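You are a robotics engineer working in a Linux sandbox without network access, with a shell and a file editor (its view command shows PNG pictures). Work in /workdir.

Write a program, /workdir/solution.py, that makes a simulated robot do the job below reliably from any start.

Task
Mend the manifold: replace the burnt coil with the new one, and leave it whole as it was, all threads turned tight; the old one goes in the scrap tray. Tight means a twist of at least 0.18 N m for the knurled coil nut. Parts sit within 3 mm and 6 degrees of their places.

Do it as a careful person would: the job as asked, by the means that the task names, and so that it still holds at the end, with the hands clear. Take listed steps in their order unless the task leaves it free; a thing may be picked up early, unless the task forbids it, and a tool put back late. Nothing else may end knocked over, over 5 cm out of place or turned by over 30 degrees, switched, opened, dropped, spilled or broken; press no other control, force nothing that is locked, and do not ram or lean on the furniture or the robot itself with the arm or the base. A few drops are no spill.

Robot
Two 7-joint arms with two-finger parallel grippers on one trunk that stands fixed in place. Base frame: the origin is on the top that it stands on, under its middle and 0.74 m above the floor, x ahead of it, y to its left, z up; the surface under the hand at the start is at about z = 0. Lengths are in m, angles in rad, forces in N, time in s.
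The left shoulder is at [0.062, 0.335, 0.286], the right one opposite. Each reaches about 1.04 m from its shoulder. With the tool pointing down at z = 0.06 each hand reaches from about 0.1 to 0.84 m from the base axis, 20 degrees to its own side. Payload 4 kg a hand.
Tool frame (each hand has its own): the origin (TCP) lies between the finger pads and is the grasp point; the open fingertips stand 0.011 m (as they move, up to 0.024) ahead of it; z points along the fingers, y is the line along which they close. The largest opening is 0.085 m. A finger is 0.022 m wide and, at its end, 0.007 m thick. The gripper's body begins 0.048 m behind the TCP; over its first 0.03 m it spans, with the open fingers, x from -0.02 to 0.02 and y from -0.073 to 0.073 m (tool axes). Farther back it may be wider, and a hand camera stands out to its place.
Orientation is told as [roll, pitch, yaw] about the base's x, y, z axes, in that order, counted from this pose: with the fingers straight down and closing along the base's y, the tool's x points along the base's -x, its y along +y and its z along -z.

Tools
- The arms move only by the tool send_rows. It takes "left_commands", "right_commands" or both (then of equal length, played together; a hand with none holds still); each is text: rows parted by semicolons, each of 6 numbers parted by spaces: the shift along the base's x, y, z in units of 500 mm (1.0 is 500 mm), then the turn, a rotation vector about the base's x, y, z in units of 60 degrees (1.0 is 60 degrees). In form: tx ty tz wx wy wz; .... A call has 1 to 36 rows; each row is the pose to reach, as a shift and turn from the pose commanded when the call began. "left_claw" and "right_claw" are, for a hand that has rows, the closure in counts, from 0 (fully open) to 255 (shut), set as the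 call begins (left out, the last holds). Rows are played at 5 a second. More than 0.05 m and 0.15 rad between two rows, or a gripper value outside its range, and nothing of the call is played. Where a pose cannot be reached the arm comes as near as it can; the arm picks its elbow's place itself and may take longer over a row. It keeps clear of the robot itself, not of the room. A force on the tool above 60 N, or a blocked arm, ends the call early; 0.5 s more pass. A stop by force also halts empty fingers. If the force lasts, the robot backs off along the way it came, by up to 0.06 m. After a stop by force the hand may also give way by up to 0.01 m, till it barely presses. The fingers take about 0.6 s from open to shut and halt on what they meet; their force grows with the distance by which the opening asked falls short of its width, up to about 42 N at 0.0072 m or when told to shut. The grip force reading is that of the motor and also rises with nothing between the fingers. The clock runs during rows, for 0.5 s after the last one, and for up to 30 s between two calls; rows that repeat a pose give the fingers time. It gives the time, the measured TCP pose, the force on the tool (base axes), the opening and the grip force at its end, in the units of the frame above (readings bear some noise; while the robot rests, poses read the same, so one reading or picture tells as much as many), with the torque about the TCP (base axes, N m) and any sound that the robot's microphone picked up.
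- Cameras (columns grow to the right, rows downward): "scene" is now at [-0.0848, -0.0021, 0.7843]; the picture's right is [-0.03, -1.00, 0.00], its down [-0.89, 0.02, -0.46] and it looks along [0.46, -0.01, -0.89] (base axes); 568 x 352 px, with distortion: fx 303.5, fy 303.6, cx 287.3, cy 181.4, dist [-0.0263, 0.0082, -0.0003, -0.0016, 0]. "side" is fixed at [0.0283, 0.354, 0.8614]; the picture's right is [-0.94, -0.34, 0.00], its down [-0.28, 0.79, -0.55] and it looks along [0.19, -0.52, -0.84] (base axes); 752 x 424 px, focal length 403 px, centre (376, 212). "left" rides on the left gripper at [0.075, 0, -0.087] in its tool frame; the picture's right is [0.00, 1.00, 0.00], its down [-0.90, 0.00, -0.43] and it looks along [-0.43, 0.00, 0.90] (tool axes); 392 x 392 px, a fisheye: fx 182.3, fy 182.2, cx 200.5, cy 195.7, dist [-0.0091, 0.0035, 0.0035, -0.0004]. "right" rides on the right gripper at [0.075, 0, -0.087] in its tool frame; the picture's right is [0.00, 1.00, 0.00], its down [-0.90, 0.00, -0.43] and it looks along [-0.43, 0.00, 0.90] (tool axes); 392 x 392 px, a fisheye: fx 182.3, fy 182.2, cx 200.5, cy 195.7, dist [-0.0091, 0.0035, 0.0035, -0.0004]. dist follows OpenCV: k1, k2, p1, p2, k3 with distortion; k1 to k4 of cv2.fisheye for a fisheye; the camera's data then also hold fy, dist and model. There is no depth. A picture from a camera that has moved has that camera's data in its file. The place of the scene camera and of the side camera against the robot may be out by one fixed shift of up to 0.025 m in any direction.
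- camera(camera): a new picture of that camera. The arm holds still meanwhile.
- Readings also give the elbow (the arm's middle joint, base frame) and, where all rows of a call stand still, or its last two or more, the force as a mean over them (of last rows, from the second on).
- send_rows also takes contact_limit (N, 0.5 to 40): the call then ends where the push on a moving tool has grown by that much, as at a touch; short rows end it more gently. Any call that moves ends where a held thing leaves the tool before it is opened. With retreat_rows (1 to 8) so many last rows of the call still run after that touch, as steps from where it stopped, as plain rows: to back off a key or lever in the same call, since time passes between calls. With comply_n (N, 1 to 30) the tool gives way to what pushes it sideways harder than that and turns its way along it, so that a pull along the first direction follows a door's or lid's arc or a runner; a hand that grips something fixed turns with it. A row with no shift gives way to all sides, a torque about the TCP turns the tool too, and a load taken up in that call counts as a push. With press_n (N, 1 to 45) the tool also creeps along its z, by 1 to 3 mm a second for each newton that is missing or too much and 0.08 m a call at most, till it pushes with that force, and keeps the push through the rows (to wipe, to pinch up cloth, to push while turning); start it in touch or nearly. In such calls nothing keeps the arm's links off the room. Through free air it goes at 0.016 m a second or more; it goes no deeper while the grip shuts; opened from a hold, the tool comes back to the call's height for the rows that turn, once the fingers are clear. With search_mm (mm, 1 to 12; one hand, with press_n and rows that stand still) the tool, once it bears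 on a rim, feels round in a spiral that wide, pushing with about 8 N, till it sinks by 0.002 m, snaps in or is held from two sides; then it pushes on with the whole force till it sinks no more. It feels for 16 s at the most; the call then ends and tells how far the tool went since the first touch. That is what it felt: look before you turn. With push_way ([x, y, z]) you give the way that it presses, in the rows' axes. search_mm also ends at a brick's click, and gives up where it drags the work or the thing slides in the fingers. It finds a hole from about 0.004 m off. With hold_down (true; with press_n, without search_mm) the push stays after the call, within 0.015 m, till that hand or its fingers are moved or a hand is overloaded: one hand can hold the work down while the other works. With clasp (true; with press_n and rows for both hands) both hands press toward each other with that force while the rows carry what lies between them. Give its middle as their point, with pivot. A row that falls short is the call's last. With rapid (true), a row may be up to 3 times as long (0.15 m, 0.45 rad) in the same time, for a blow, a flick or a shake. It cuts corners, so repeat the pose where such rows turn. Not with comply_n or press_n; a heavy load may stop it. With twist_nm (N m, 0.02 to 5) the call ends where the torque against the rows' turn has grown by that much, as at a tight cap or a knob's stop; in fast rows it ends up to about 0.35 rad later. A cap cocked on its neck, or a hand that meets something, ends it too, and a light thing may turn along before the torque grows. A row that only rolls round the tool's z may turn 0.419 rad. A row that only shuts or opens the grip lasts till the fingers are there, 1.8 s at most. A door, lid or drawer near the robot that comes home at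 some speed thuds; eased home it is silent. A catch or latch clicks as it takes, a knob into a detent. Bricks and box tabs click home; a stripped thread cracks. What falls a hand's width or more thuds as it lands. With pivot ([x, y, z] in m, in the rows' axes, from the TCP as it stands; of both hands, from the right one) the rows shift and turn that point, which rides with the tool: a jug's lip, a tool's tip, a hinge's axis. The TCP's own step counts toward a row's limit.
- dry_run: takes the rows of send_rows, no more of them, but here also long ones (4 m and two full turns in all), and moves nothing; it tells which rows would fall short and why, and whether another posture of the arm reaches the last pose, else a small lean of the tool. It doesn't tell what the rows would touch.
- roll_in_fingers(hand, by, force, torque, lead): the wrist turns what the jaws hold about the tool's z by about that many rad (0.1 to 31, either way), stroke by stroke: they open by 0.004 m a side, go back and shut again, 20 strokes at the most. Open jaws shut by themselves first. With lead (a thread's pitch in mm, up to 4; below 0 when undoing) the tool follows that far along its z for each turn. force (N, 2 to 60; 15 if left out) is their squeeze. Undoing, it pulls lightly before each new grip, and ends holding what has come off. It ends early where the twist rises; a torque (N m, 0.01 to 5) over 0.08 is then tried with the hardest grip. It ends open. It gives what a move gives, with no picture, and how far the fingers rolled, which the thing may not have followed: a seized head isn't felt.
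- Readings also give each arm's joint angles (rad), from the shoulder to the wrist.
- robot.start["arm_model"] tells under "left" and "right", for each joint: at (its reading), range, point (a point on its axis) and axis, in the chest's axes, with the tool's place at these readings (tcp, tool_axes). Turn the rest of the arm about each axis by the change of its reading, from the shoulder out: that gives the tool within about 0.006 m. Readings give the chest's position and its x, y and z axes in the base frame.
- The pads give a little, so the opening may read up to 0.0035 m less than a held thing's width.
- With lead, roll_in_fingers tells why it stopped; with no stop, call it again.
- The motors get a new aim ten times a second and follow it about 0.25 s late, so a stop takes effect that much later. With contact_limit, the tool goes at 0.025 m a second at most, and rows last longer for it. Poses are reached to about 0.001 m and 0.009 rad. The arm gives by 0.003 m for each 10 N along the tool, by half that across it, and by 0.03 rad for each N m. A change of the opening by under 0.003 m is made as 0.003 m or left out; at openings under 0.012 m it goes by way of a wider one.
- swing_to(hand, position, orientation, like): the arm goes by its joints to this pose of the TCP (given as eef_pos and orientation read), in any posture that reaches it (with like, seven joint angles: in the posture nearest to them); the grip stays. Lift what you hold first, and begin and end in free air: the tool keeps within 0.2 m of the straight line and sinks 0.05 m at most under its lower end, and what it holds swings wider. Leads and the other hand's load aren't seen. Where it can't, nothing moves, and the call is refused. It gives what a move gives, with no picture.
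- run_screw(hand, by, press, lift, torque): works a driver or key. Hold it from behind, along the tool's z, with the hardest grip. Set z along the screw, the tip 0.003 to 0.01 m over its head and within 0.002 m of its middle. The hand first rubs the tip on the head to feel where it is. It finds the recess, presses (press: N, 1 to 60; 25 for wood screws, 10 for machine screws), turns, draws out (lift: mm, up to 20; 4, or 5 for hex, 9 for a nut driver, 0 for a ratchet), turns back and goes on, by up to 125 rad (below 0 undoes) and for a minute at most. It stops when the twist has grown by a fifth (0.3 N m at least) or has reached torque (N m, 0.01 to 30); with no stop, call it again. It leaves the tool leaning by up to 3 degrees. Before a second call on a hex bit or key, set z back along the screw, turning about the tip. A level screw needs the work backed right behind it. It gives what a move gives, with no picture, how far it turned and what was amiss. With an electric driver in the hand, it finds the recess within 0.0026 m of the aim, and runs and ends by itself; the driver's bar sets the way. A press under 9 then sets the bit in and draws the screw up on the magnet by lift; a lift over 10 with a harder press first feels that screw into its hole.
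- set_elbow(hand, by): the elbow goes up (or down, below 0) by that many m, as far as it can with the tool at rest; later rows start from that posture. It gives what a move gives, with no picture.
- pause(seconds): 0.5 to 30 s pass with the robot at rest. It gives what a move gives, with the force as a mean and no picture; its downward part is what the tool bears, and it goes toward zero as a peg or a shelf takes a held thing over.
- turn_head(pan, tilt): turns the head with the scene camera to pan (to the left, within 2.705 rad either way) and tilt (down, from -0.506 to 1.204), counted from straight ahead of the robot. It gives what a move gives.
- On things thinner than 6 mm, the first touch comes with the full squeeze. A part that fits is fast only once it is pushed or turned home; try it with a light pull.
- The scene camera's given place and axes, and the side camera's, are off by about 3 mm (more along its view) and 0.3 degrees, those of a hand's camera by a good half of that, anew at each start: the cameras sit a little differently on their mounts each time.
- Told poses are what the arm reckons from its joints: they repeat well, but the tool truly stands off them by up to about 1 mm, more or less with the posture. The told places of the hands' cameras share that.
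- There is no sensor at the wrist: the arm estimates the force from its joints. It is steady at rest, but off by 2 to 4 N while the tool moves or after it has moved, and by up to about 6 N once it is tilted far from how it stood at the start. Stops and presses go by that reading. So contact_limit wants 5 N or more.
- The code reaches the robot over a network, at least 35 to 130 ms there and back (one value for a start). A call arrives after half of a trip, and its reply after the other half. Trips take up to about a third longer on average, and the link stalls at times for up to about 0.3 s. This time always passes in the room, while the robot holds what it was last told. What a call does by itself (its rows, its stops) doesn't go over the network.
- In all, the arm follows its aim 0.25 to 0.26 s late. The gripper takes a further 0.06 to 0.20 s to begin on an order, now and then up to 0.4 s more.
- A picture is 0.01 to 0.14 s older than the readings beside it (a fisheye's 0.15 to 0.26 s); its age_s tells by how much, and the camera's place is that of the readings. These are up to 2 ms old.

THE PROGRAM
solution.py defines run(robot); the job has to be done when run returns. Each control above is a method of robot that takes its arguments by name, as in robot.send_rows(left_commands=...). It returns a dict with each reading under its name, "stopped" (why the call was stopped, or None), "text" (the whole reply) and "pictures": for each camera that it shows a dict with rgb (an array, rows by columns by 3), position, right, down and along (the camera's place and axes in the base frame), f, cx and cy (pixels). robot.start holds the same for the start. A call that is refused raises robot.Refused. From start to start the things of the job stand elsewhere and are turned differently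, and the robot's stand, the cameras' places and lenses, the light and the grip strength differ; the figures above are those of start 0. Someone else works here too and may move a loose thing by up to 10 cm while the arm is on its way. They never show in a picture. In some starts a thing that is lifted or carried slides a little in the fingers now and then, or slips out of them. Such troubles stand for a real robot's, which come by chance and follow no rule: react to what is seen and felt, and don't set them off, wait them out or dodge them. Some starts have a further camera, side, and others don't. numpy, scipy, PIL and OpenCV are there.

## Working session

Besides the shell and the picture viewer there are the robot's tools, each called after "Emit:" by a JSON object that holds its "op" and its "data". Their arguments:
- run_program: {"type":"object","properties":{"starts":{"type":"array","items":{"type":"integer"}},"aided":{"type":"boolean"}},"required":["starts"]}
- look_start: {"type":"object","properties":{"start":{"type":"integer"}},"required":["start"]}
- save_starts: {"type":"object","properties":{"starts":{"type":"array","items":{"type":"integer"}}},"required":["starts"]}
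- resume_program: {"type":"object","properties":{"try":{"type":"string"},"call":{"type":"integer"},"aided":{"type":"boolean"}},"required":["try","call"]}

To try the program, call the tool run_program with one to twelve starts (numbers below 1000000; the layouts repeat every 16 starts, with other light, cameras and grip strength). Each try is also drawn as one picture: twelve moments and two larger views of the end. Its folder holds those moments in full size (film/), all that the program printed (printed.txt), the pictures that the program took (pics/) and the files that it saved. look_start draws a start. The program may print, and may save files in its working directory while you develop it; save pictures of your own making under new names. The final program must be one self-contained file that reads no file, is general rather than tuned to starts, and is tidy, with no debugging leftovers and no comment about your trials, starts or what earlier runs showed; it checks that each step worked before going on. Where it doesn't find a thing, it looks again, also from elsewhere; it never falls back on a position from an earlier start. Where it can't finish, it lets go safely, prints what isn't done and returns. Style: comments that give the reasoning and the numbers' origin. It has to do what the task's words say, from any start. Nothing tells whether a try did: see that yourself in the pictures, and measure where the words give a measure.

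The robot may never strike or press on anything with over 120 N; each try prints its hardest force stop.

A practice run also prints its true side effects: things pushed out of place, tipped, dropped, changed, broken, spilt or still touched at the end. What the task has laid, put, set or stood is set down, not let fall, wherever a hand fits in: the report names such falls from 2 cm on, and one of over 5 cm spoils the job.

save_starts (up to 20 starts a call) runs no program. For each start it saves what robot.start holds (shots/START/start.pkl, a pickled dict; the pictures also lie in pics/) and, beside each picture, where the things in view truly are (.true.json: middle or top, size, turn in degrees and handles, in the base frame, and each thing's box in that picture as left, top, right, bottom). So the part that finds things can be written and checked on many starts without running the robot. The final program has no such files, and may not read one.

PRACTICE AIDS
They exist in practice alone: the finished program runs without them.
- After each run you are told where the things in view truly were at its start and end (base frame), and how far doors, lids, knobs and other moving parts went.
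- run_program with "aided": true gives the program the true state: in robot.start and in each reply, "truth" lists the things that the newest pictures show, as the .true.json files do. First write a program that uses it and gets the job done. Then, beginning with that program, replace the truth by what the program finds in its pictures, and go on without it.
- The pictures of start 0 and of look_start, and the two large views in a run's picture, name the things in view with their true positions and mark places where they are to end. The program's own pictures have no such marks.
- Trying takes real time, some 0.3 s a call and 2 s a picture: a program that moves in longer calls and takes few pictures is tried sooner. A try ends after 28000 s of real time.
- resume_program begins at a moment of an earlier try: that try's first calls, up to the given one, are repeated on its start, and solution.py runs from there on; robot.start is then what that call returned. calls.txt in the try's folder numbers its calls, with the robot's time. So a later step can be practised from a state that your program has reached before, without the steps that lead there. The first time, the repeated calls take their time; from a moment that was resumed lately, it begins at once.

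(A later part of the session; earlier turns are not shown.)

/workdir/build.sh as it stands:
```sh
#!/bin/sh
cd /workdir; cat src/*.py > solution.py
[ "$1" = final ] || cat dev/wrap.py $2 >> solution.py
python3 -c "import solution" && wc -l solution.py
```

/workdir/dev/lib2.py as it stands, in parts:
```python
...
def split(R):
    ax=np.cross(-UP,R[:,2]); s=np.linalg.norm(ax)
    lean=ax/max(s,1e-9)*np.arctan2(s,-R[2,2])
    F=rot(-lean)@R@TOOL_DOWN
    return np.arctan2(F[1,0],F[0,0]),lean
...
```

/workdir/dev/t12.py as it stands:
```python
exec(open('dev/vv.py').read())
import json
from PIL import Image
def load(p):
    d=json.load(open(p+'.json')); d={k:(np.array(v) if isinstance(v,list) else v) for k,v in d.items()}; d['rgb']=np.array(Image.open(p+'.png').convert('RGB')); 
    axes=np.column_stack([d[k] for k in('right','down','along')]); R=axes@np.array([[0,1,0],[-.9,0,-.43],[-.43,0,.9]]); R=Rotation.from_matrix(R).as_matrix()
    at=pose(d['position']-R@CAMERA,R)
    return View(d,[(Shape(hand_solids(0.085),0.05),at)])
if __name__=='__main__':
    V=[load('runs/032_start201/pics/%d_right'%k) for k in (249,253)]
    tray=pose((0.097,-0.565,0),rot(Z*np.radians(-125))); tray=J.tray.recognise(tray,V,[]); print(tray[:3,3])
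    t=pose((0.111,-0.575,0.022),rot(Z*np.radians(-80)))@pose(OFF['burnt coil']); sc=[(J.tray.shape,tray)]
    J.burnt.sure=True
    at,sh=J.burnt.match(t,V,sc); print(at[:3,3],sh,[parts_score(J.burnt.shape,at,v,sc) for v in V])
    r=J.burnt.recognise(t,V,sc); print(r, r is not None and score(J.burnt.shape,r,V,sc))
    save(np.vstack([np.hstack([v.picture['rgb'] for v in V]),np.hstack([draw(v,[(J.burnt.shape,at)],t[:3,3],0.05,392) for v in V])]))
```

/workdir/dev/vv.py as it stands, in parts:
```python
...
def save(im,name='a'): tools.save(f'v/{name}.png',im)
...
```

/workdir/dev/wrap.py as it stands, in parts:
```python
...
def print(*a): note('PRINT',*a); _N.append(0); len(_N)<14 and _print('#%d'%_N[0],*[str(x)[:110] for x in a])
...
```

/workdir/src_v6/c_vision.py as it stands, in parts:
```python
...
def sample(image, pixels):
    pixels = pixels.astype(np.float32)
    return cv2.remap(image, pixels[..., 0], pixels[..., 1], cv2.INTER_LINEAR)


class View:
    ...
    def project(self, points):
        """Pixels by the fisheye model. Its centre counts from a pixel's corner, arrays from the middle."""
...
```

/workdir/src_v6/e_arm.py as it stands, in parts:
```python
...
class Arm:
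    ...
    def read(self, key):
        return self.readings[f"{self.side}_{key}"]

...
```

View /workdir/runs/037_start319/film.png

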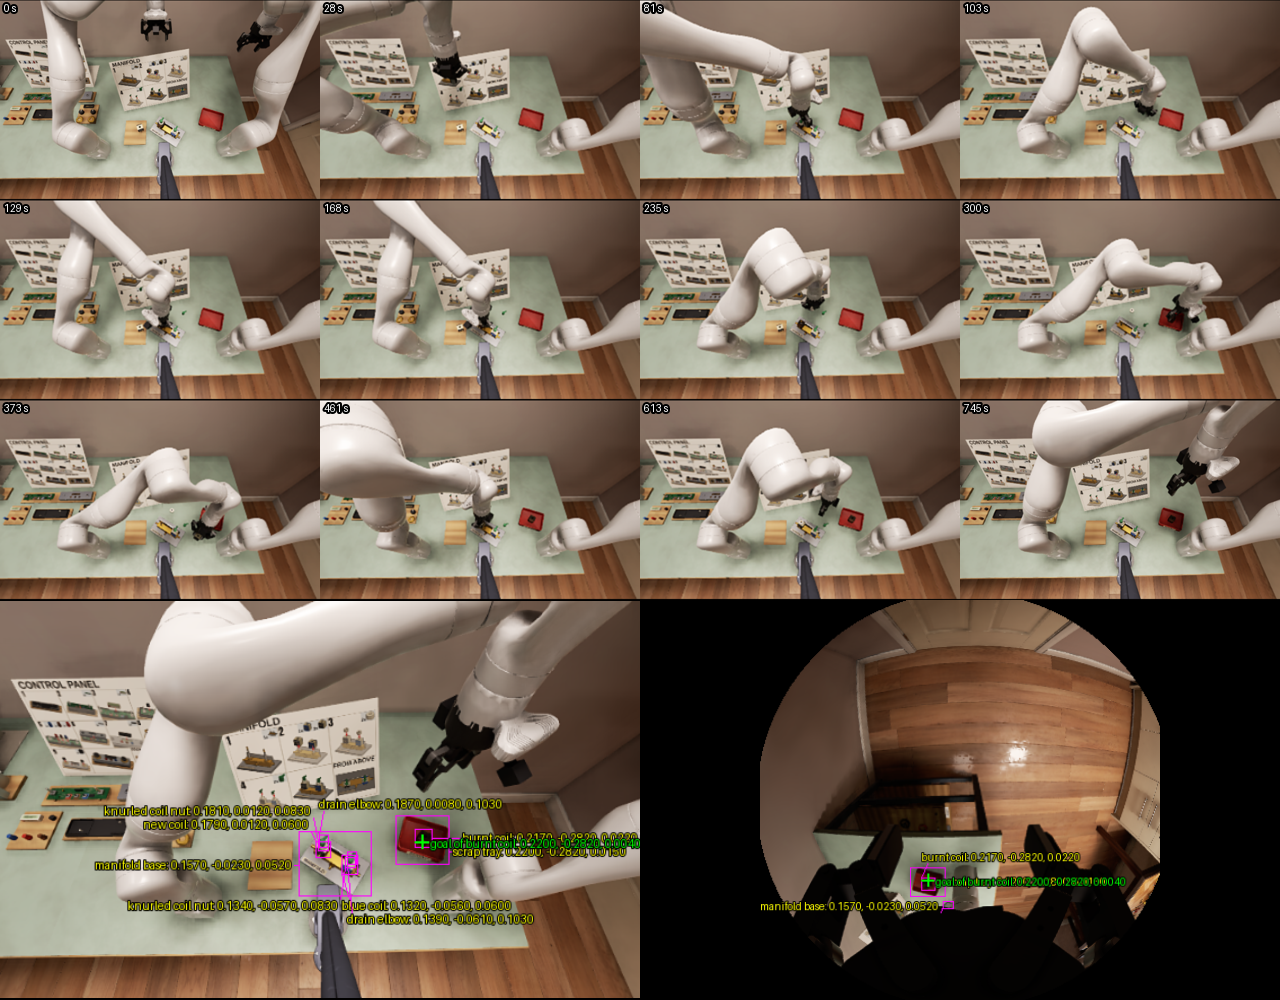

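```bash
cd /workdir; cat > dev/t20.py <<'E'
import sys,json,glob
import numpy as np,cv2
from PIL import Image,ImageDraw
exec(open('dev/t12.py').read().split("if __name__")[0])
run=sys.argv[1]; P=np.array([float(x) for x in sys.argv[2].split(',')]); ks=sys.argv[3].split(',')
tiles=[]
for k in ks:
    f=glob.glob(f'runs/{run}/pics/{int(k):03d}_*.png')[0][:-4]
    v=load(f)
    # top-down rectified view round P
    s=np.linspace(0.16,-0.16,320)
    G=np.stack(np.meshgrid(P[0]+s,P[1]+s,[0.01],indexing='ij'),-1)[:,:,0]
    im=sample(v.picture['rgb'],v.project(G)).copy()
    cv2.circle(im,(160,160),14,(255,0,255),1); cv2.putText(im,k,(4,16),0,0.6,(255,255,0),2)
    tiles.append(im)
while len(tiles)%4: tiles.append(tiles[0]*0)
Image.fromarray(np.vstack([np.hstack(tiles[i:i+4]) for i in range(0,len(tiles),4)])).save('v/t20.png')
E
python3 dev/t20.py 037_start319 0.26,-0.12 191,196,201,205,225,242,246,255,263,274,363,371
```

```text
(no output)
```

View /workdir/v/t20.png

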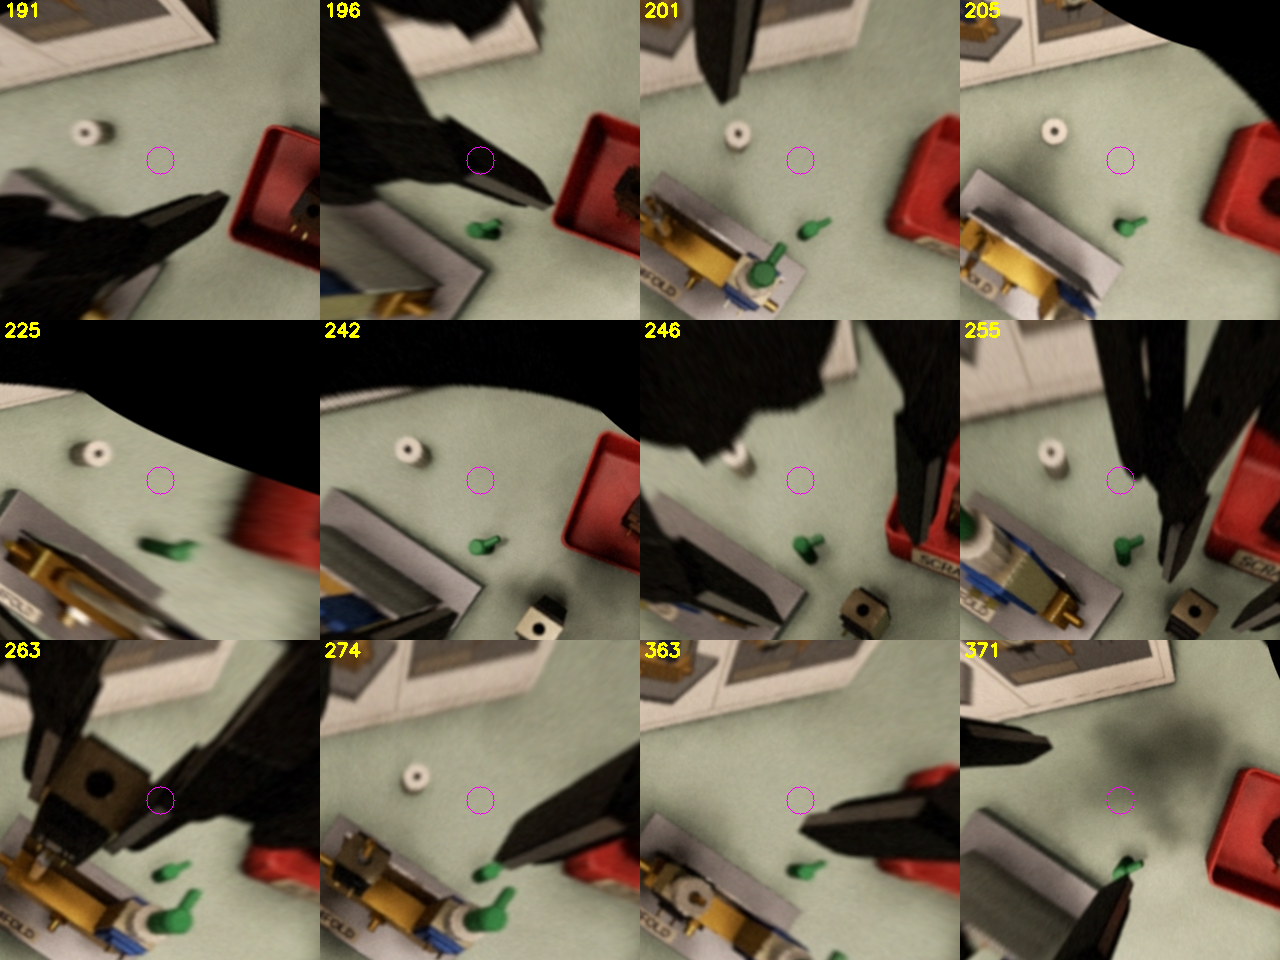

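```bash
cd /workdir; python3 dev/t20.py 037_start319 0.26,-0.12 77,82,90,152,157,161,165,173,181,191,196,201; for k in 152 157 161 165 173 181 191 196; do python3 -c "
import json;d=json.load(open('runs/037_start319/pics/%03d_left.json'%$k));print($k,d['position'])"; done
```

```text
152 [0.2969, -0.2751, 0.1608]
157 [0.1848, -0.3421, 0.1608]
161 [0.1416, -0.0528, 0.2559]
165 [0.2528, 0.0121, 0.257]
173 [0.2406, -0.0288, 0.2109]
181 [0.2792, -0.3215, 0.1724]
191 [0.2826, -0.3182, 0.1831]
196 [0.1531, -0.3189, 0.183]
```

View /workdir/v/t20.png

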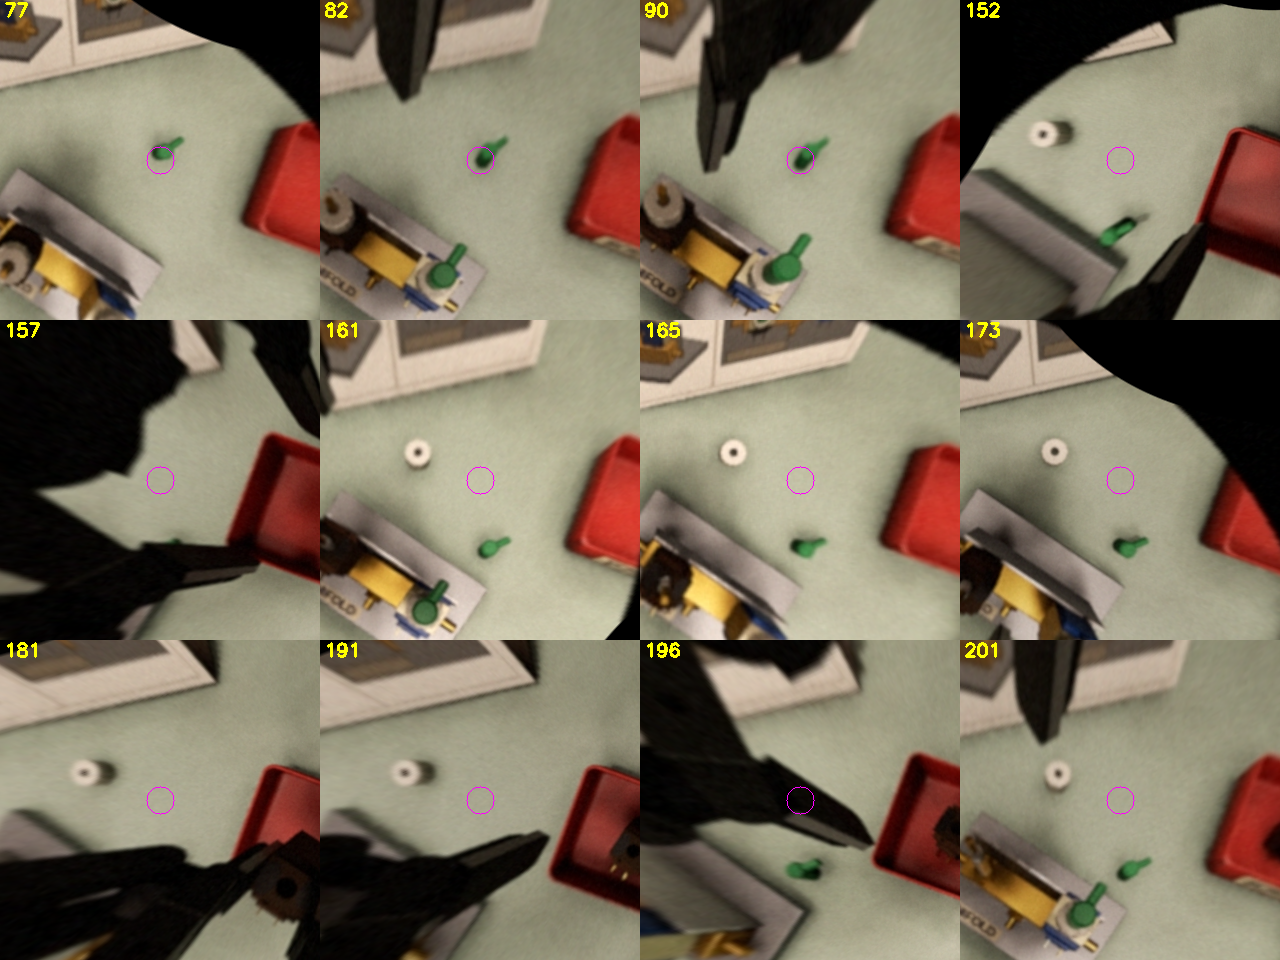

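```bash
cd /workdir; ls runs/036_start303/pics | grep png | tr '\n' ' ' | sed 's/_left.png//g'; K=$(ls runs/036_start303/pics | grep png | grep -v ^000 | cut -c1-3 | sed -n '10,21p' | tr '\n' ',' | sed 's/,$//'); python3 dev/t20.py 036_start303 0.26,-0.13 $K
```

```text
000 000_right.png 000_scene.png 000_side.png 014 018 024 029 034 038 043 048 057 076 081 090 151 155 160 164 172 179 190 195 199 203 208 212 223 239 244 253 261 273 277 282 286 292 301 368 372 376 381 385 389 393 397 406 414 426 430 438 454 458 462 466 474 482 493 497 501 505 511 523 527 
```

View /workdir/v/t20.png

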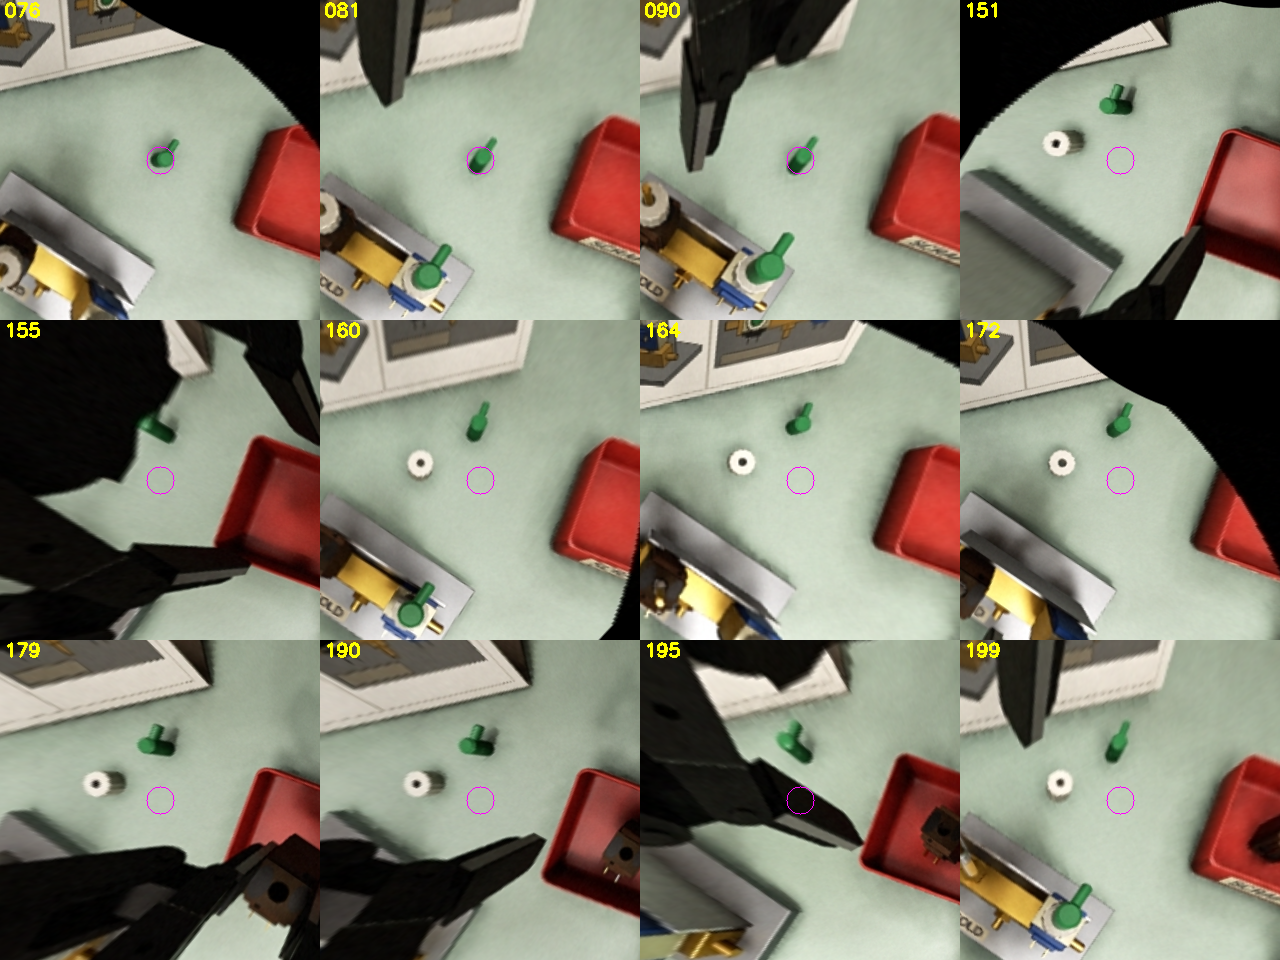

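Emit:
{"op": "run_program", "data": {"starts": [4112,17777,52338,90003,123460,250005,333334,480007,650008,999993]}}

```text
start 4112: the program ran to its end; ended at 1080 s after 724 calls; force stops 0; side effects: none; picture: runs/038_start4112/film.png
truly, at the start (base frame, m): manifold base middle [0.248, -0.085, 0.052], turned -67.0 degrees; new coil middle [0.092, 0.227, 0.022], turned 87.0 degrees; blue coil middle [0.262, -0.124, 0.06], turned -67.0 degrees; knurled coil nut middle [0.232, -0.046, 0.084], turned -67.0 degrees; drain elbow middle [0.238, -0.043, 0.103], turned -67.0 degrees; knurled coil nut middle [0.264, -0.124, 0.084], turned -67.0 degrees; drain elbow middle [0.27, -0.121, 0.103], turned -67.0 degrees; burnt coil middle [0.23, -0.047, 0.06], turned -67.0 degrees; scrap top [0.221, -0.277, 0.004], turned -95.0 degrees; manifold leaflet middle [0.493, -0.056, 0.133], turned -88.0 degrees
truly, at the end (base frame, m): manifold base middle [0.248, -0.085, 0.052], turned -67.0 degrees; new coil middle [0.23, -0.047, 0.06], turned -68.0 degrees; blue coil middle [0.262, -0.124, 0.06], turned -67.0 degrees; knurled coil nut middle [0.232, -0.046, 0.083], turned -18.0 degrees; drain elbow middle [0.238, -0.043, 0.103], turned -67.0 degrees; knurled coil nut middle [0.264, -0.124, 0.083], turned -89.0 degrees; drain elbow middle [0.27, -0.121, 0.103], turned -67.0 degrees; burnt coil middle [0.22, -0.278, 0.022], turned -68.0 degrees; scrap top [0.221, -0.277, 0.004], turned -95.0 degrees; scrap tray middle [0.221, -0.277, 0.015], turned -95.0 degrees; manifold leaflet middle [0.493, -0.056, 0.133], turned -88.0 degrees
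The new coil isn't at [0.09 0.23].
The new coil isn't at [ 0.27 -0.23].
The new coil isn't at [ 0.23 -0.05].
The new coil isn't at [-0.01 -0.01].
The new coil isn't at [-0.02 -0.2 ].
The nut is home after 6.1 turns and bears 0.41, then 0.31 N m.
The other nut bears 0.42 N m.
The manifold is mended.

start 17777: the program ran to its end; ended at 1248 s after 710 calls; force stops 0; side effects: none; picture: runs/038_start17777/film.png
truly, at the start (base frame, m): manifold base middle [0.164, 0.083, 0.052], turned -109.0 degrees; new coil middle [0.232, 0.331, 0.026], turned -58.0 degrees; blue coil middle [0.149, 0.044, 0.06], turned -109.0 degrees; knurled coil nut middle [0.178, 0.123, 0.084], turned -109.0 degrees; drain elbow middle [0.185, 0.12, 0.103], turned -109.0 degrees; knurled coil nut middle [0.15, 0.044, 0.084], turned -109.0 degrees; drain elbow middle [0.157, 0.041, 0.103], turned -109.0 degrees; burnt coil middle [0.176, 0.123, 0.06], turned -109.0 degrees; scrap top [0.198, -0.159, 0.004], turned -101.0 degrees; manifold leaflet middle [0.466, -0.061, 0.133], turned -93.0 degrees; scrap tray middle [0.198, -0.159, 0.015], turned -101.0 degrees; panel dial middle [0.279, 0.52, 0.017], turned -90.0 degrees; spare coil board middle [0.208, 0.274, 0.004], turned -80.0 degrees; display bezel middle [0.319, 0.555, 0.013], turned -90.0 degrees; trim ring middle [0.231, 0.52, 0.018], turned -90.0 degrees; panel dial rack middle [0.271, 0.555, 0.009], turned -90.0 degrees
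truly, at the end (base frame, m): manifold base middle [0.164, 0.083, 0.052], turned -109.0 degrees; new coil middle [0.176, 0.123, 0.06], turned -111.0 degrees; blue coil middle [0.148, 0.044, 0.06], turned -109.0 degrees; knurled coil nut middle [0.301, 0.157, 0.007], turned 26.0 degrees; drain elbow middle [0.295, 0.036, 0.01], turned -109.0 degrees; knurled coil nut middle [0.15, 0.044, 0.084], turned -109.0 degrees; drain elbow middle [0.157, 0.041, 0.103], turned -109.0 degrees; burnt coil middle [0.202, -0.132, 0.022], turned -110.0 degrees; scrap top [0.198, -0.159, 0.004], turned -101.0 degrees; manifold leaflet middle [0.468, -0.062, 0.133], turned -94.0 degrees; spare coil board middle [0.208, 0.274, 0.004], turned -80.0 degrees
Setback: the held thing left the tool
The nut has slipped out of the fingers.
Setback: the jaws read 0.0 m on the nut
The nut isn't at [0.32 0.14].
Setback: the nut passes the thread, so it is upside down
Setback: the held thing left the tool
The nut has slipped out of the fingers.
Setback: the nut doesn't come tight
Setback: the nut passes the thread, so it is upside down
Setback: the nut passes the thread, so it is upside down
Not done: fitting and tightening the nut; fitting the elbow; tightening the other nut; seeing that the burnt coil is still in the tray

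start 52338: the program ran to its end; ended at 828 s after 433 calls; force stops 0; side effects: none; picture: runs/038_start52338/film.png
truly, at the start (base frame, m): manifold base middle [0.236, -0.311, 0.052], turned -70.0 degrees; new coil middle [0.145, -0.11, 0.026], turned -29.0 degrees; blue coil middle [0.248, -0.351, 0.06], turned -70.0 degrees; knurled coil nut middle [0.222, -0.271, 0.084], turned -70.0 degrees; drain elbow middle [0.228, -0.269, 0.103], turned -70.0 degrees; knurled coil nut middle [0.25, -0.35, 0.084], turned -70.0 degrees; drain elbow middle [0.257, -0.348, 0.103], turned -70.0 degrees; burnt coil middle [0.22, -0.272, 0.06], turned -70.0 degrees; scrap top [0.107, -0.577, 0.004], turned -69.0 degrees; manifold leaflet middle [0.486, -0.419, 0.133], turned -90.0 degrees; panel dial middle [0.279, 0.12, 0.017], turned -90.0 degrees; display bezel middle [0.319, 0.155, 0.013], turned -90.0 degrees
truly, at the end (base frame, m): manifold base middle [0.236, -0.311, 0.052], turned -70.0 degrees; new coil middle [0.22, -0.272, 0.06], turned -71.0 degrees; blue coil middle [0.248, -0.351, 0.06], turned -70.0 degrees; knurled coil nut middle [0.222, -0.271, 0.083], turned -3.0 degrees; drain elbow middle [0.228, -0.269, 0.103], turned -70.0 degrees; knurled coil nut middle [0.25, -0.35, 0.083], turned -92.0 degrees; drain elbow middle [0.257, -0.348, 0.103], turned -70.0 degrees; burnt coil middle [0.106, -0.577, 0.022], turned -70.0 degrees; scrap top [0.107, -0.577, 0.004], turned -69.0 degrees; scrap tray middle [0.107, -0.577, 0.015], turned -69.0 degrees
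The nut is home after 6.1 turns and bears 0.29, then 0.35 N m.
The elbow isn't at [ 0.33 -0.16].
The other nut bears 0.51 N m.
The manifold is mended.

start 90003: the program ran to its end; ended at 749 s after 449 calls; force stops 0; side effects: none; picture: runs/038_start90003/film.png
truly, at the start (base frame, m): manifold base middle [0.171, 0.043, 0.052], turned -74.0 degrees; new coil middle [0.161, 0.298, 0.026], turned 95.0 degrees; blue coil middle [0.181, 0.002, 0.06], turned -74.0 degrees; knurled coil nut middle [0.16, 0.083, 0.084], turned -74.0 degrees; drain elbow middle [0.166, 0.085, 0.103], turned -74.0 degrees; knurled coil nut middle [0.182, 0.003, 0.084], turned -74.0 degrees; drain elbow middle [0.189, 0.004, 0.103], turned -74.0 degrees; burnt coil middle [0.158, 0.083, 0.06], turned -74.0 degrees; scrap top [0.194, -0.172, 0.004], turned -121.0 degrees; manifold leaflet middle [0.487, 0.054, 0.133], turned -106.0 degrees; scrap tray middle [0.194, -0.172, 0.015], turned -121.0 degrees; spare coil board middle [0.218, 0.281, 0.004], turned -54.0 degrees
truly, at the end (base frame, m): manifold base middle [0.171, 0.043, 0.052], turned -74.0 degrees; new coil middle [0.158, 0.082, 0.06], turned -75.0 degrees; blue coil middle [0.18, 0.002, 0.06], turned -74.0 degrees; knurled coil nut middle [0.159, 0.083, 0.083], turned 16.0 degrees; drain elbow middle [0.166, 0.085, 0.103], turned -74.0 degrees; knurled coil nut middle [0.182, 0.003, 0.083], turned -96.0 degrees; drain elbow middle [0.189, 0.005, 0.103], turned -74.0 degrees; burnt coil middle [0.194, -0.175, 0.022], turned 14.0 degrees; scrap top [0.194, -0.172, 0.004], turned -121.0 degrees; scrap tray middle [0.194, -0.172, 0.015], turned -121.0 degrees; manifold leaflet middle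 [0.487, 0.054, 0.133], turned -106.0 degrees
The nut is home after 6.2 turns and bears 0.22, then 0.40 N m.
The other nut bears 0.45 N m.
The manifold is mended.

start 123460: the program ran to its end; ended at 701 s after 395 calls; force stops 0; side effects: none; picture: runs/038_start123460/film.png
truly, at the start (base frame, m): manifold base middle [0.266, 0.08, 0.052], turned -105.0 degrees; new coil middle [0.178, 0.214, 0.02], turned 15.0 degrees; blue coil middle [0.253, 0.04, 0.06], turned -105.0 degrees; knurled coil nut middle [0.277, 0.121, 0.084], turned -105.0 degrees; drain elbow middle [0.284, 0.119, 0.103], turned -105.0 degrees; knurled coil nut middle [0.255, 0.04, 0.084], turned -105.0 degrees; drain elbow middle [0.262, 0.038, 0.103], turned -105.0 degrees; burnt coil middle [0.275, 0.121, 0.06], turned -105.0 degrees; scrap top [0.206, -0.148, 0.004], turned -74.0 degrees; manifold leaflet middle [0.501, 0.1, 0.133], turned -80.0 degrees; scrap tray middle [0.206, -0.148, 0.015], turned -74.0 degrees; display bezel middle [0.319, 0.555, 0.013], turned -90.0 degrees; panel dial middle [0.279, 0.52, 0.017], turned -90.0 degrees; fascia middle [0.391, 0.65, 0.02], turned -90.0 degrees; spare coil board middle [0.214, 0.29, 0.004], turned -97.0 degrees; trim ring middle [0.231, 0.52, 0.018], turned -90.0 degrees
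truly, at the end (base frame, m): manifold base middle [0.266, 0.08, 0.052], turned -105.0 degrees; new coil middle [0.275, 0.121, 0.06], turned -106.0 degrees; blue coil middle [0.253, 0.041, 0.06], turned -105.0 degrees; knurled coil nut middle [0.277, 0.121, 0.083], turned -101.0 degrees; drain elbow middle [0.284, 0.119, 0.103], turned -107.0 degrees; knurled coil nut middle [0.255, 0.04, 0.083], turned -127.0 degrees; drain elbow middle [0.262, 0.038, 0.103], turned -105.0 degrees; burnt coil middle [0.218, -0.145, 0.022], turned -105.0 degrees; scrap top [0.206, -0.148, 0.004], turned -74.0 degrees; scrap tray middle [0.206, -0.148, 0.015], turned -74.0 degrees
The nut is home after 6.1 turns and bears 0.32, then 0.43 N m.
The other nut bears 0.45 N m.
The manifold is mended.

start 250005: the program ran to its end; ended at 812 s after 431 calls; force stops 0; side effects: none; picture: runs/038_start250005/film.png
truly, at the start (base frame, m): manifold base middle [0.261, 0.071, 0.052], turned -113.0 degrees; new coil middle [0.18, 0.276, 0.026], turned 130.0 degrees; blue coil middle [0.243, 0.033, 0.06], turned -113.0 degrees; knurled coil nut middle [0.277, 0.109, 0.084], turned -113.0 degrees; drain elbow middle [0.284, 0.107, 0.103], turned -113.0 degrees; knurled coil nut middle [0.245, 0.032, 0.084], turned -113.0 degrees; drain elbow middle [0.251, 0.029, 0.103], turned -113.0 degrees; burnt coil middle [0.275, 0.11, 0.06], turned -113.0 degrees; scrap top [0.123, -0.16, 0.004], turned -86.0 degrees; manifold leaflet middle [0.465, -0.038, 0.133], turned -91.0 degrees; spare coil board middle [0.217, 0.269, 0.004], turned -99.0 degrees; panel dial middle [0.279, 0.52, 0.017], turned -90.0 degrees; trim ring middle [0.231, 0.52, 0.018], turned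 -90.0 degrees; display bezel middle [0.319, 0.555, 0.013], turned -90.0 degrees; scrap tray middle [0.123, -0.16, 0.015], turned -86.0 degrees; panel dial rack middle [0.271, 0.555, 0.009], turned -90.0 degrees
truly, at the end (base frame, m): manifold base middle [0.261, 0.071, 0.052], turned -113.0 degrees; new coil middle [0.276, 0.109, 0.06], turned -113.0 degrees; blue coil middle [0.243, 0.033, 0.06], turned -113.0 degrees; knurled coil nut middle [0.278, 0.109, 0.083], turned 69.0 degrees; drain elbow middle [0.284, 0.107, 0.103], turned -113.0 degrees; knurled coil nut middle [0.245, 0.032, 0.083], turned -135.0 degrees; drain elbow middle [0.251, 0.029, 0.103], turned -113.0 degrees; burnt coil middle [0.121, -0.16, 0.022], turned -113.0 degrees; scrap top [0.123, -0.16, 0.004], turned -86.0 degrees; scrap tray middle [0.123, -0.16, 0.015], turned -86.0 degrees
The nut is home after 6.2 turns and bears 0.37, then 0.40 N m.
The other nut bears 0.44 N m.
The manifold is mended.

start 333334: the program ran to its end; ended at 885 s after 508 calls; force stops 0; side effects: none; picture: runs/038_start333334/film.png
truly, at the start (base frame, m): manifold base middle [0.265, -0.027, 0.052], turned -84.0 degrees; new coil middle [0.238, 0.147, 0.018], turned -97.0 degrees; blue coil middle [0.267, -0.069, 0.06], turned -84.0 degrees; knurled coil nut middle [0.26, 0.015, 0.084], turned -84.0 degrees; drain elbow middle [0.267, 0.016, 0.103], turned -84.0 degrees; knurled coil nut middle [0.269, -0.069, 0.084], turned -84.0 degrees; drain elbow middle [0.276, -0.068, 0.103], turned -84.0 degrees; burnt coil middle [0.258, 0.015, 0.06], turned -84.0 degrees; scrap top [0.209, -0.249, 0.004], turned -93.0 degrees; manifold leaflet middle [0.493, -0.006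, 0.133], turned -94.0 degrees; scrap tray middle [0.209, -0.249, 0.015], turned -93.0 degrees
truly, at the end (base frame, m): manifold base middle [0.264, -0.027, 0.052], turned -84.0 degrees; new coil middle [0.258, 0.014, 0.06], turned -84.0 degrees; blue coil middle [0.267, -0.069, 0.06], turned -84.0 degrees; knurled coil nut middle [0.26, 0.015, 0.083], turned -109.0 degrees; drain elbow middle [0.267, 0.016, 0.103], turned -84.0 degrees; knurled coil nut middle [0.269, -0.069, 0.083], turned -106.0 degrees; drain elbow middle [0.276, -0.068, 0.103], turned -84.0 degrees; burnt coil middle [0.206, -0.249, 0.022], turned -83.0 degrees; scrap top [0.209, -0.249, 0.004], turned -93.0 degrees; scrap tray middle [0.209, -0.249, 0.015], turned -93.0 degrees
The new coil isn't at [0.24 0.15].
The new coil isn't at [ 0.42 -0.18].
The new coil isn't at [0.26 0.01].
Setback: the held thing left the tool
The new coil has slipped out of the fingers.
The nut is home after 6.1 turns and bears 0.37, then 0.48 N m.
The other nut bears 0.37 N m.
The manifold is mended.

start 480007: the program ran to its end; ended at 871 s after 470 calls; force stops 0; side effects: none; picture: runs/038_start480007/film.png
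truly, at the start (base frame, m): manifold base middle [0.228, -0.33, 0.052], turned -54.0 degrees; new coil middle [0.139, -0.153, 0.026], turned -142.0 degrees; blue coil middle [0.252, -0.365, 0.06], turned -54.0 degrees; knurled coil nut middle [0.203, -0.296, 0.084], turned -54.0 degrees; drain elbow middle [0.209, -0.292, 0.103], turned -54.0 degrees; knurled coil nut middle [0.253, -0.364, 0.084], turned -54.0 degrees; drain elbow middle [0.259, -0.36, 0.103], turned -54.0 degrees; burnt coil middle [0.202, -0.298, 0.06], turned -54.0 degrees; scrap top [0.165, -0.583, 0.004], turned -60.0 degrees; manifold leaflet middle [0.492, -0.263, 0.133], turned -106.0 degrees; scrap tray middle [0.165, -0.583, 0.015], turned -60.0 degrees; panel dial middle [0.279, 0.12, 0.017], turned -90.0 degrees; display bezel middle [0.319, 0.155, 0.013], turned -90.0 degrees
truly, at the end (base frame, m): manifold base middle [0.228, -0.33, 0.052], turned -54.0 degrees; new coil middle [0.201, -0.298, 0.06], turned -54.0 degrees; blue coil middle [0.252, -0.365, 0.06], turned -54.0 degrees; knurled coil nut middle [0.203, -0.297, 0.083], turned 56.0 degrees; drain elbow middle [0.209, -0.292, 0.103], turned -53.0 degrees; knurled coil nut middle [0.253, -0.364, 0.083], turned -75.0 degrees; drain elbow middle [0.259, -0.36, 0.103], turned -54.0 degrees; burnt coil middle [0.164, -0.584, 0.022], turned -55.0 degrees; scrap top [0.165, -0.583, 0.004], turned -60.0 degrees; scrap tray middle [0.165, -0.583, 0.015], turned -60.0 degrees
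The nut is home after 6.2 turns and bears 0.29, then 0.28 N m.
The other nut bears 0.41 N m.
The manifold is mended.

start 650008: the program ran to its end; ended at 677 s after 402 calls; force stops 0; side effects: none; picture: runs/038_start650008/film.png
truly, at the start (base frame, m): manifold base middle [0.218, -0.032, 0.052], turned -54.0 degrees; new coil middle [0.176, 0.16, 0.026], turned 69.0 degrees; blue coil middle [0.241, -0.067, 0.06], turned -54.0 degrees; knurled coil nut middle [0.194, 0.003, 0.084], turned -54.0 degrees; drain elbow middle [0.2, 0.007, 0.103], turned -54.0 degrees; knurled coil nut middle [0.243, -0.066, 0.084], turned -54.0 degrees; drain elbow middle [0.249, -0.062, 0.103], turned -54.0 degrees; burnt coil middle [0.192, 0.001, 0.06], turned -54.0 degrees; scrap top [0.23, -0.259, 0.004], turned -112.0 degrees; manifold leaflet middle [0.442, -0.054, 0.133], turned -90.0 degrees; scrap tray middle [0.23, -0.259, 0.015], turned -112.0 degrees
truly, at the end (base frame, m): manifold base middle [0.219, -0.032, 0.052], turned -54.0 degrees; new coil middle [0.192, 0.001, 0.06], turned -55.0 degrees; blue coil middle [0.241, -0.067, 0.06], turned -54.0 degrees; knurled coil nut middle [0.194, 0.003, 0.083], turned -138.0 degrees; drain elbow middle [0.2, 0.007, 0.103], turned -54.0 degrees; knurled coil nut middle [0.243, -0.066, 0.083], turned -76.0 degrees; drain elbow middle [0.249, -0.062, 0.103], turned -54.0 degrees; burnt coil middle [0.23, -0.261, 0.022], turned -54.0 degrees; scrap top [0.23, -0.259, 0.004], turned -112.0 degrees; scrap tray middle [0.23, -0.259, 0.015], turned -112.0 degrees; manifold leaflet middle [0.442, -0.054, 0.133], turned -90.0 degrees
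The nut is home after 6.2 turns and bears 0.30, then 0.37 N m.
The other nut bears 0.35 N m.
The manifold is mended.

start 999993: the program ran to its end; ended at 930 s after 524 calls; force stops 0; side effects: none; picture: runs/038_start999993/film.png
truly, at the start (base frame, m): manifold base middle [0.218, -0.352, 0.052], turned -80.0 degrees; new coil middle [0.064, -0.239, 0.022], turned 106.0 degrees; blue coil middle [0.224, -0.394, 0.06], turned -80.0 degrees; knurled coil nut middle [0.211, -0.311, 0.084], turned -80.0 degrees; drain elbow middle [0.218, -0.31, 0.103], turned -80.0 degrees; knurled coil nut middle [0.226, -0.394, 0.084], turned -80.0 degrees; drain elbow middle [0.233, -0.392, 0.103], turned -80.0 degrees; burnt coil middle [0.209, -0.311, 0.06], turned -80.0 degrees; scrap top [0.097, -0.565, 0.004], turned -125.0 degrees; manifold leaflet middle [0.443, -0.481, 0.133], turned -92.0 degrees; panel dial middle [0.229, 0.07, 0.017], turned -90.0 degrees; display bezel middle [0.269, 0.105, 0.013], turned -90.0 degrees; trim ring middle [0.181, 0.07, 0.018], turned -90.0 degrees; panel dial rack middle [0.221, 0.105, 0.009], turned -90.0 degrees; panel dial middle [0.229, 0.14, 0.017], turned -90.0 degrees; fascia middle [0.341, 0.2, 0.02], turned -90.0 degrees
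truly, at the end (base frame, m): manifold base middle [0.218, -0.352, 0.052], turned -80.0 degrees; new coil middle [0.208, -0.312, 0.06], turned -80.0 degrees; blue coil middle [0.224, -0.394, 0.06], turned -80.0 degrees; knurled coil nut middle [0.211, -0.311, 0.083], turned -106.0 degrees; drain elbow middle [0.218, -0.31, 0.103], turned -80.0 degrees; knurled coil nut middle [0.226, -0.394, 0.083], turned -102.0 degrees; drain elbow middle [0.233, -0.392, 0.103], turned -80.0 degrees; burnt coil middle [0.109, -0.575, 0.022], turned -80.0 degrees; scrap top [0.097, -0.565, 0.004], turned -125.0 degrees; scrap tray middle [0.097, -0.565, 0.015], turned -125.0 degrees; manifold leaflet middle [0.443, -0.481, 0.133], turned -92.0 degrees
The nut is home after 6.2 turns and bears 0.29, then 0.34 N m.
The other nut bears 0.36 N m.
The manifold is mended.
```

View /workdir/runs/038_start17777/film.png

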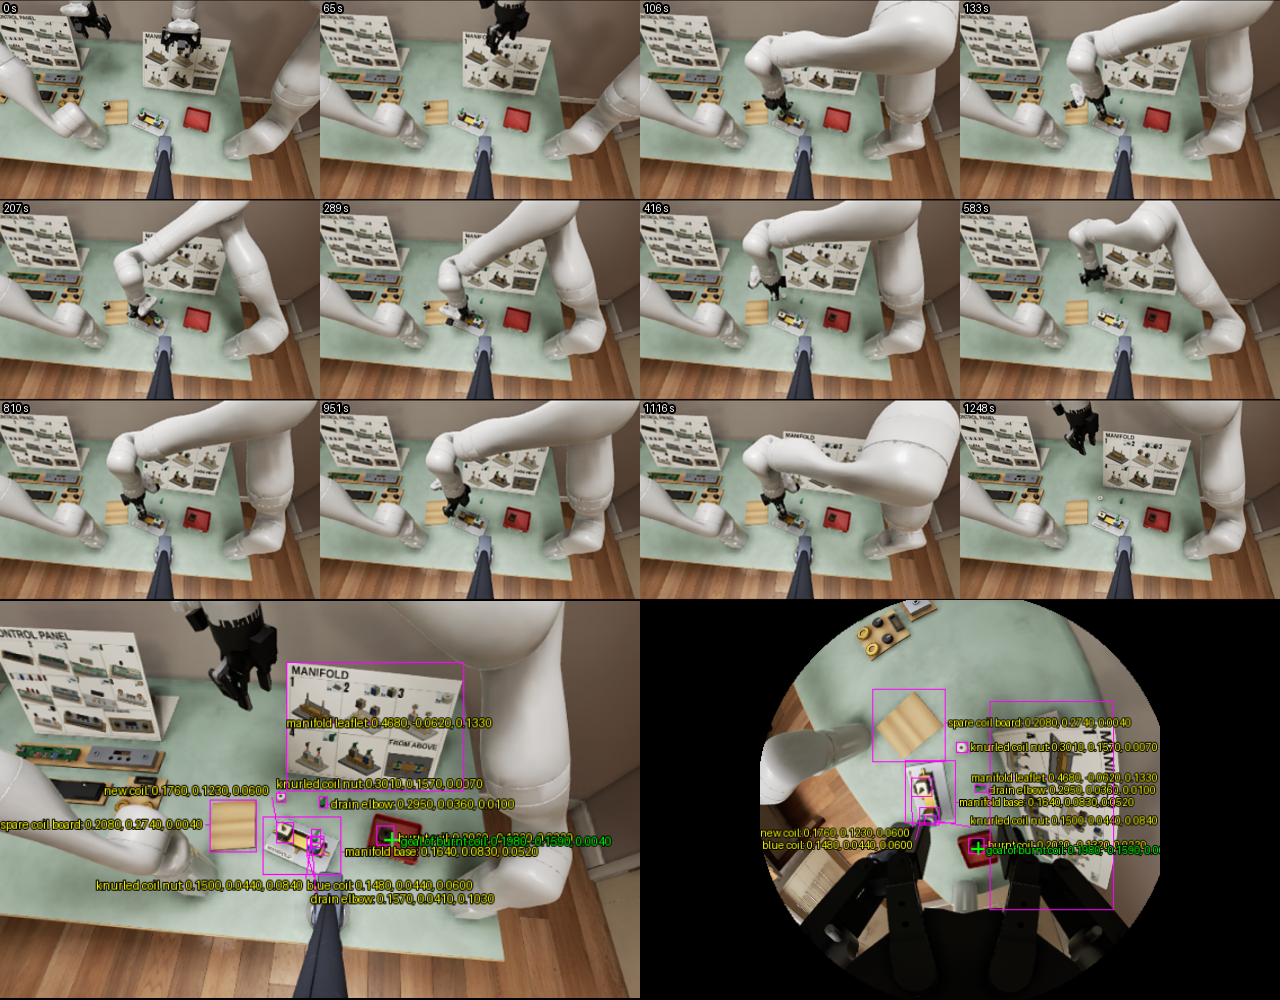

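```bash
cd /workdir; cat dev/wrap.py; ls runs/038_start17777/pics | grep png | sed 's/_left.png/L/; s/_right.png/R/' | tr '\n' ' '
```

```text
# ================= development wrapper =================
import resource as _rs
cv2.setNumThreads(1)
import pickle as _pk, time as _tm, traceback as _tb
_LOG=[]; _OUT=[]; _SHOTS=[]; _N=[0,0]; _LAST={}; _print=print
def note(*a): _OUT.append('#%d t%.0f '%(_N[0],_LAST.get('clock',0))+' '.join(str(x) for x in a))
def print(*a): note('PRINT',*a); _N.append(0); len(_N)<14 and _print('#%d'%_N[0],*[str(x)[:110] for x in a])
_CAP=1800
class _Enough(BaseException): pass
class _Spy:
    def __init__(s,r): s.r=r; s.start=r.start; s.Refused=r.Refused; _LAST.update(r.start)
    def __getattr__(s,name):
        def f(**kw):
            try: d=getattr(s.r,name)(**kw)
            except s.r.Refused as e: note('REFUSED',name,e); raise
            if name=='dry_run':
                _N[1]+=1
                if 'every row' not in d['text']: note('   dry',d['text'][:150].replace('\n','|'))
                return d
            _N[0]+=1; _LAST.update(d)
            if d.get('clock',0)>_CAP: raise _Enough()
            _LOG.append(dict(n=_N[0],call=name,kw={k:v for k,v in kw.items() if 'commands' not in k},**{k:v for k,v in d.items() if k!='pictures'}))
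            ex=' | '.join(l[:90] for l in d['text'].split('\n') if not l.startswith(('clock','left','right','chest','head pan','taken')))
            if name=='camera':
                c=kw['camera']; _SHOTS.append(dict(tag=len(_SHOTS),cam=c,pic=d['pictures'][c],n=_N[0],truth=d.get('truth'),trim=[a.trim.copy() for a in _JOB[0].arms if a.side==c][0],read={k:v for k,v in _LAST.items() if k not in('pictures','truth','arm_model')}))
            elif name!='pause':
                h=kw.get('hand') or ('left' if 'left_commands' in kw else 'right'); g=lambda k:d[h+'_'+k]
                note('  ',name[:5],h[0],len(kw.get(h+'_commands','').split(';')),{k:v for k,v in kw.items() if k not in(h+'_commands','hand','position','orientation','like')} or '',g('eef_pos'),np.round(g('orientation'),2).tolist(),'F',g('contact_force'),'Tz',g('torque')[2],'w',g('grip_width'),'q3 %.1f'%g('joint angles')[2],ex)
            return d
        return f
def _fmt(a):
    if isinstance(a,np.ndarray) and a.shape==(4,4): return '<%s yaw %.1f tilt %.1f>'%((a[:3,3]*1e3).round(1),np.degrees(np.arctan2(a[1,0],a[0,0])),np.degrees(tilt(a)))
    if isinstance(a,Grip): return 'grip'+_fmt(a.at)+'%.0f+%.0f'%(a.width*1e3,a.gap*1e3)
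    if isinstance(a,(Thing,)): return a.name
    if isinstance(a,Arm): return a.side
    if isinstance(a,list): return '[%d]'%len(a)
    if isinstance(a,np.ndarray): return str(a.round(3)) if a.size<8 else '[%d]'%len(a)
    return str(a)[:20]
def _trace(cls,name,after=None,before=True):
    f=getattr(cls,name)
    def g(self,*a,**k):
        if before: note(name,*map(_fmt,a))
        t=_tm.process_time(); r=f(self,*a,**k)
        if after: note(name,'->',after(self,r,*a),'cpu %.1f'%(_tm.process_time()-t))
        return r
    setattr(cls,name,g)
for _n in ('locate','pick','put','shift','recover','mount','look_round','unscrew','tighten','try_other_nut'): _trace(Job,_n)
def _truth(thing,at):
    nm={'manifold':'manifold base','nut':'knurled coil nut','elbow':'drain elbow'}.get(thing.name,thing.name)
    T=[t for t in (_SHOTS[-1]['truth'] or []) if t['name']==nm]
    if not T: return ''
    off={'manifold':(0,0,52),'scrap tray':(0,0,15),'nut':(0,0,0),'elbow':(0,7,0)}.get(thing.name,(0,-2,0)); c=placed(at,np.array(off)*MM); t=min(T,key=lambda t:norm(c-t['centre']))
    return 'ERR %s true yaw %d tilt %d'%(((c-t['centre'])*1e3).round(1),t['yaw'],t['tilt'])
def _rec(s,r,guess,views,screens):
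    _LOG.append(dict(n=_N[0],call='recognise',name=s.name,guess=guess,result=r,shot=len(_SHOTS),count=len(views)))
    return '%s shots<%d '%(s.name,len(_SHOTS))+('None' if r is None else _fmt(r)+' s %.0f %.2f '%score(s.shape,r,views,screens)+_truth(s,r))
for _c in (Thing,Part): _trace(_c,'recognise',_rec,False)
_trace(Thing,'sightings',lambda s,r,views,screens,w:s.name+' '+' '.join(_fmt(a)+'%.0f %.2f'%score(s.shape,a,views,screens) for a in r[:3]),False)
_JOB=[]
def _init(self,robot,f=Job.__init__): f(self,robot); _JOB.append(self)
Job.__init__=_init
def _conf(self,thing,view,within,f=Job.confirm):
    sc=self.room.screens(thing); at=thing.match(thing.at,[view],sc)[0]; note('confirm',thing.name,((at-thing.at)[:3,3]*1e3).round(1),'s %.0f %.2f'%score(thing.shape,at,[view],sc)); return f(self,thing,view,within)
Job.confirm=_conf
_trace(Thing,'measure_camera',lambda s,r,*a:'%s trim %s %s'%(s.name,(r[1][:3]*1e3).round(1),np.degrees(r[1][3:]).round(2)),False)
_trace(Job,'survey',lambda s,r:'worker %s trim %s %s'%(s.worker.side,(s.worker.trim[:3]*1e3).round(1),np.degrees(s.worker.trim[3:]).round(2)))
_job_run=run
def run(robot):
    try: _job_run(_Spy(robot))
    except _Enough: _print('CAPPED')
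    except Exception: _OUT.append(_tb.format_exc()); _print('CRASH',_tb.format_exc()[-400:])
    finally:
        note('END dry runs',_N[1],'pictures',len(_SHOTS),'cpu %.0f'%_tm.process_time(),'MB',_rs.getrusage(0).ru_maxrss//1024)
        open('out.txt','w').write('\n'.join(_OUT)+'\n'); _pk.dump(_SHOTS,open('shots.pkl','wb')); _pk.dump(_LOG,open('log.pkl','wb'))
000L 000R 000_scene.png 000_side.png 014L 018L 029R 034R 039R 044R 049R 054R 063R 081R 086R 094R 154R 158R 163R 167R 174R 182R 193R 197R 202R 206R 210R 214R 223R 231R 242R 246R 251R 255R 261R 276R 280R 284R 288R 293R 297R 303R 314R 318R 322R 327R 331R 335R 342R 350R 365R 369R 373R 377R 382R 386R 392R 401R 478R 482R 490R 544R 548R 553R 557R 563R 572R 590R 594R 598R 602R 612R 631R 636R 642R 650R 668R 672R 676R 680R 688R 706R 710R 719R 736R 740R 749R 
```

```bash
cd /workdir; sed -i 's/^_CAP=.*/_CAP=1800/' dev/wrap.py; ./build.sh dev
```

```text
1696 solution.py
```

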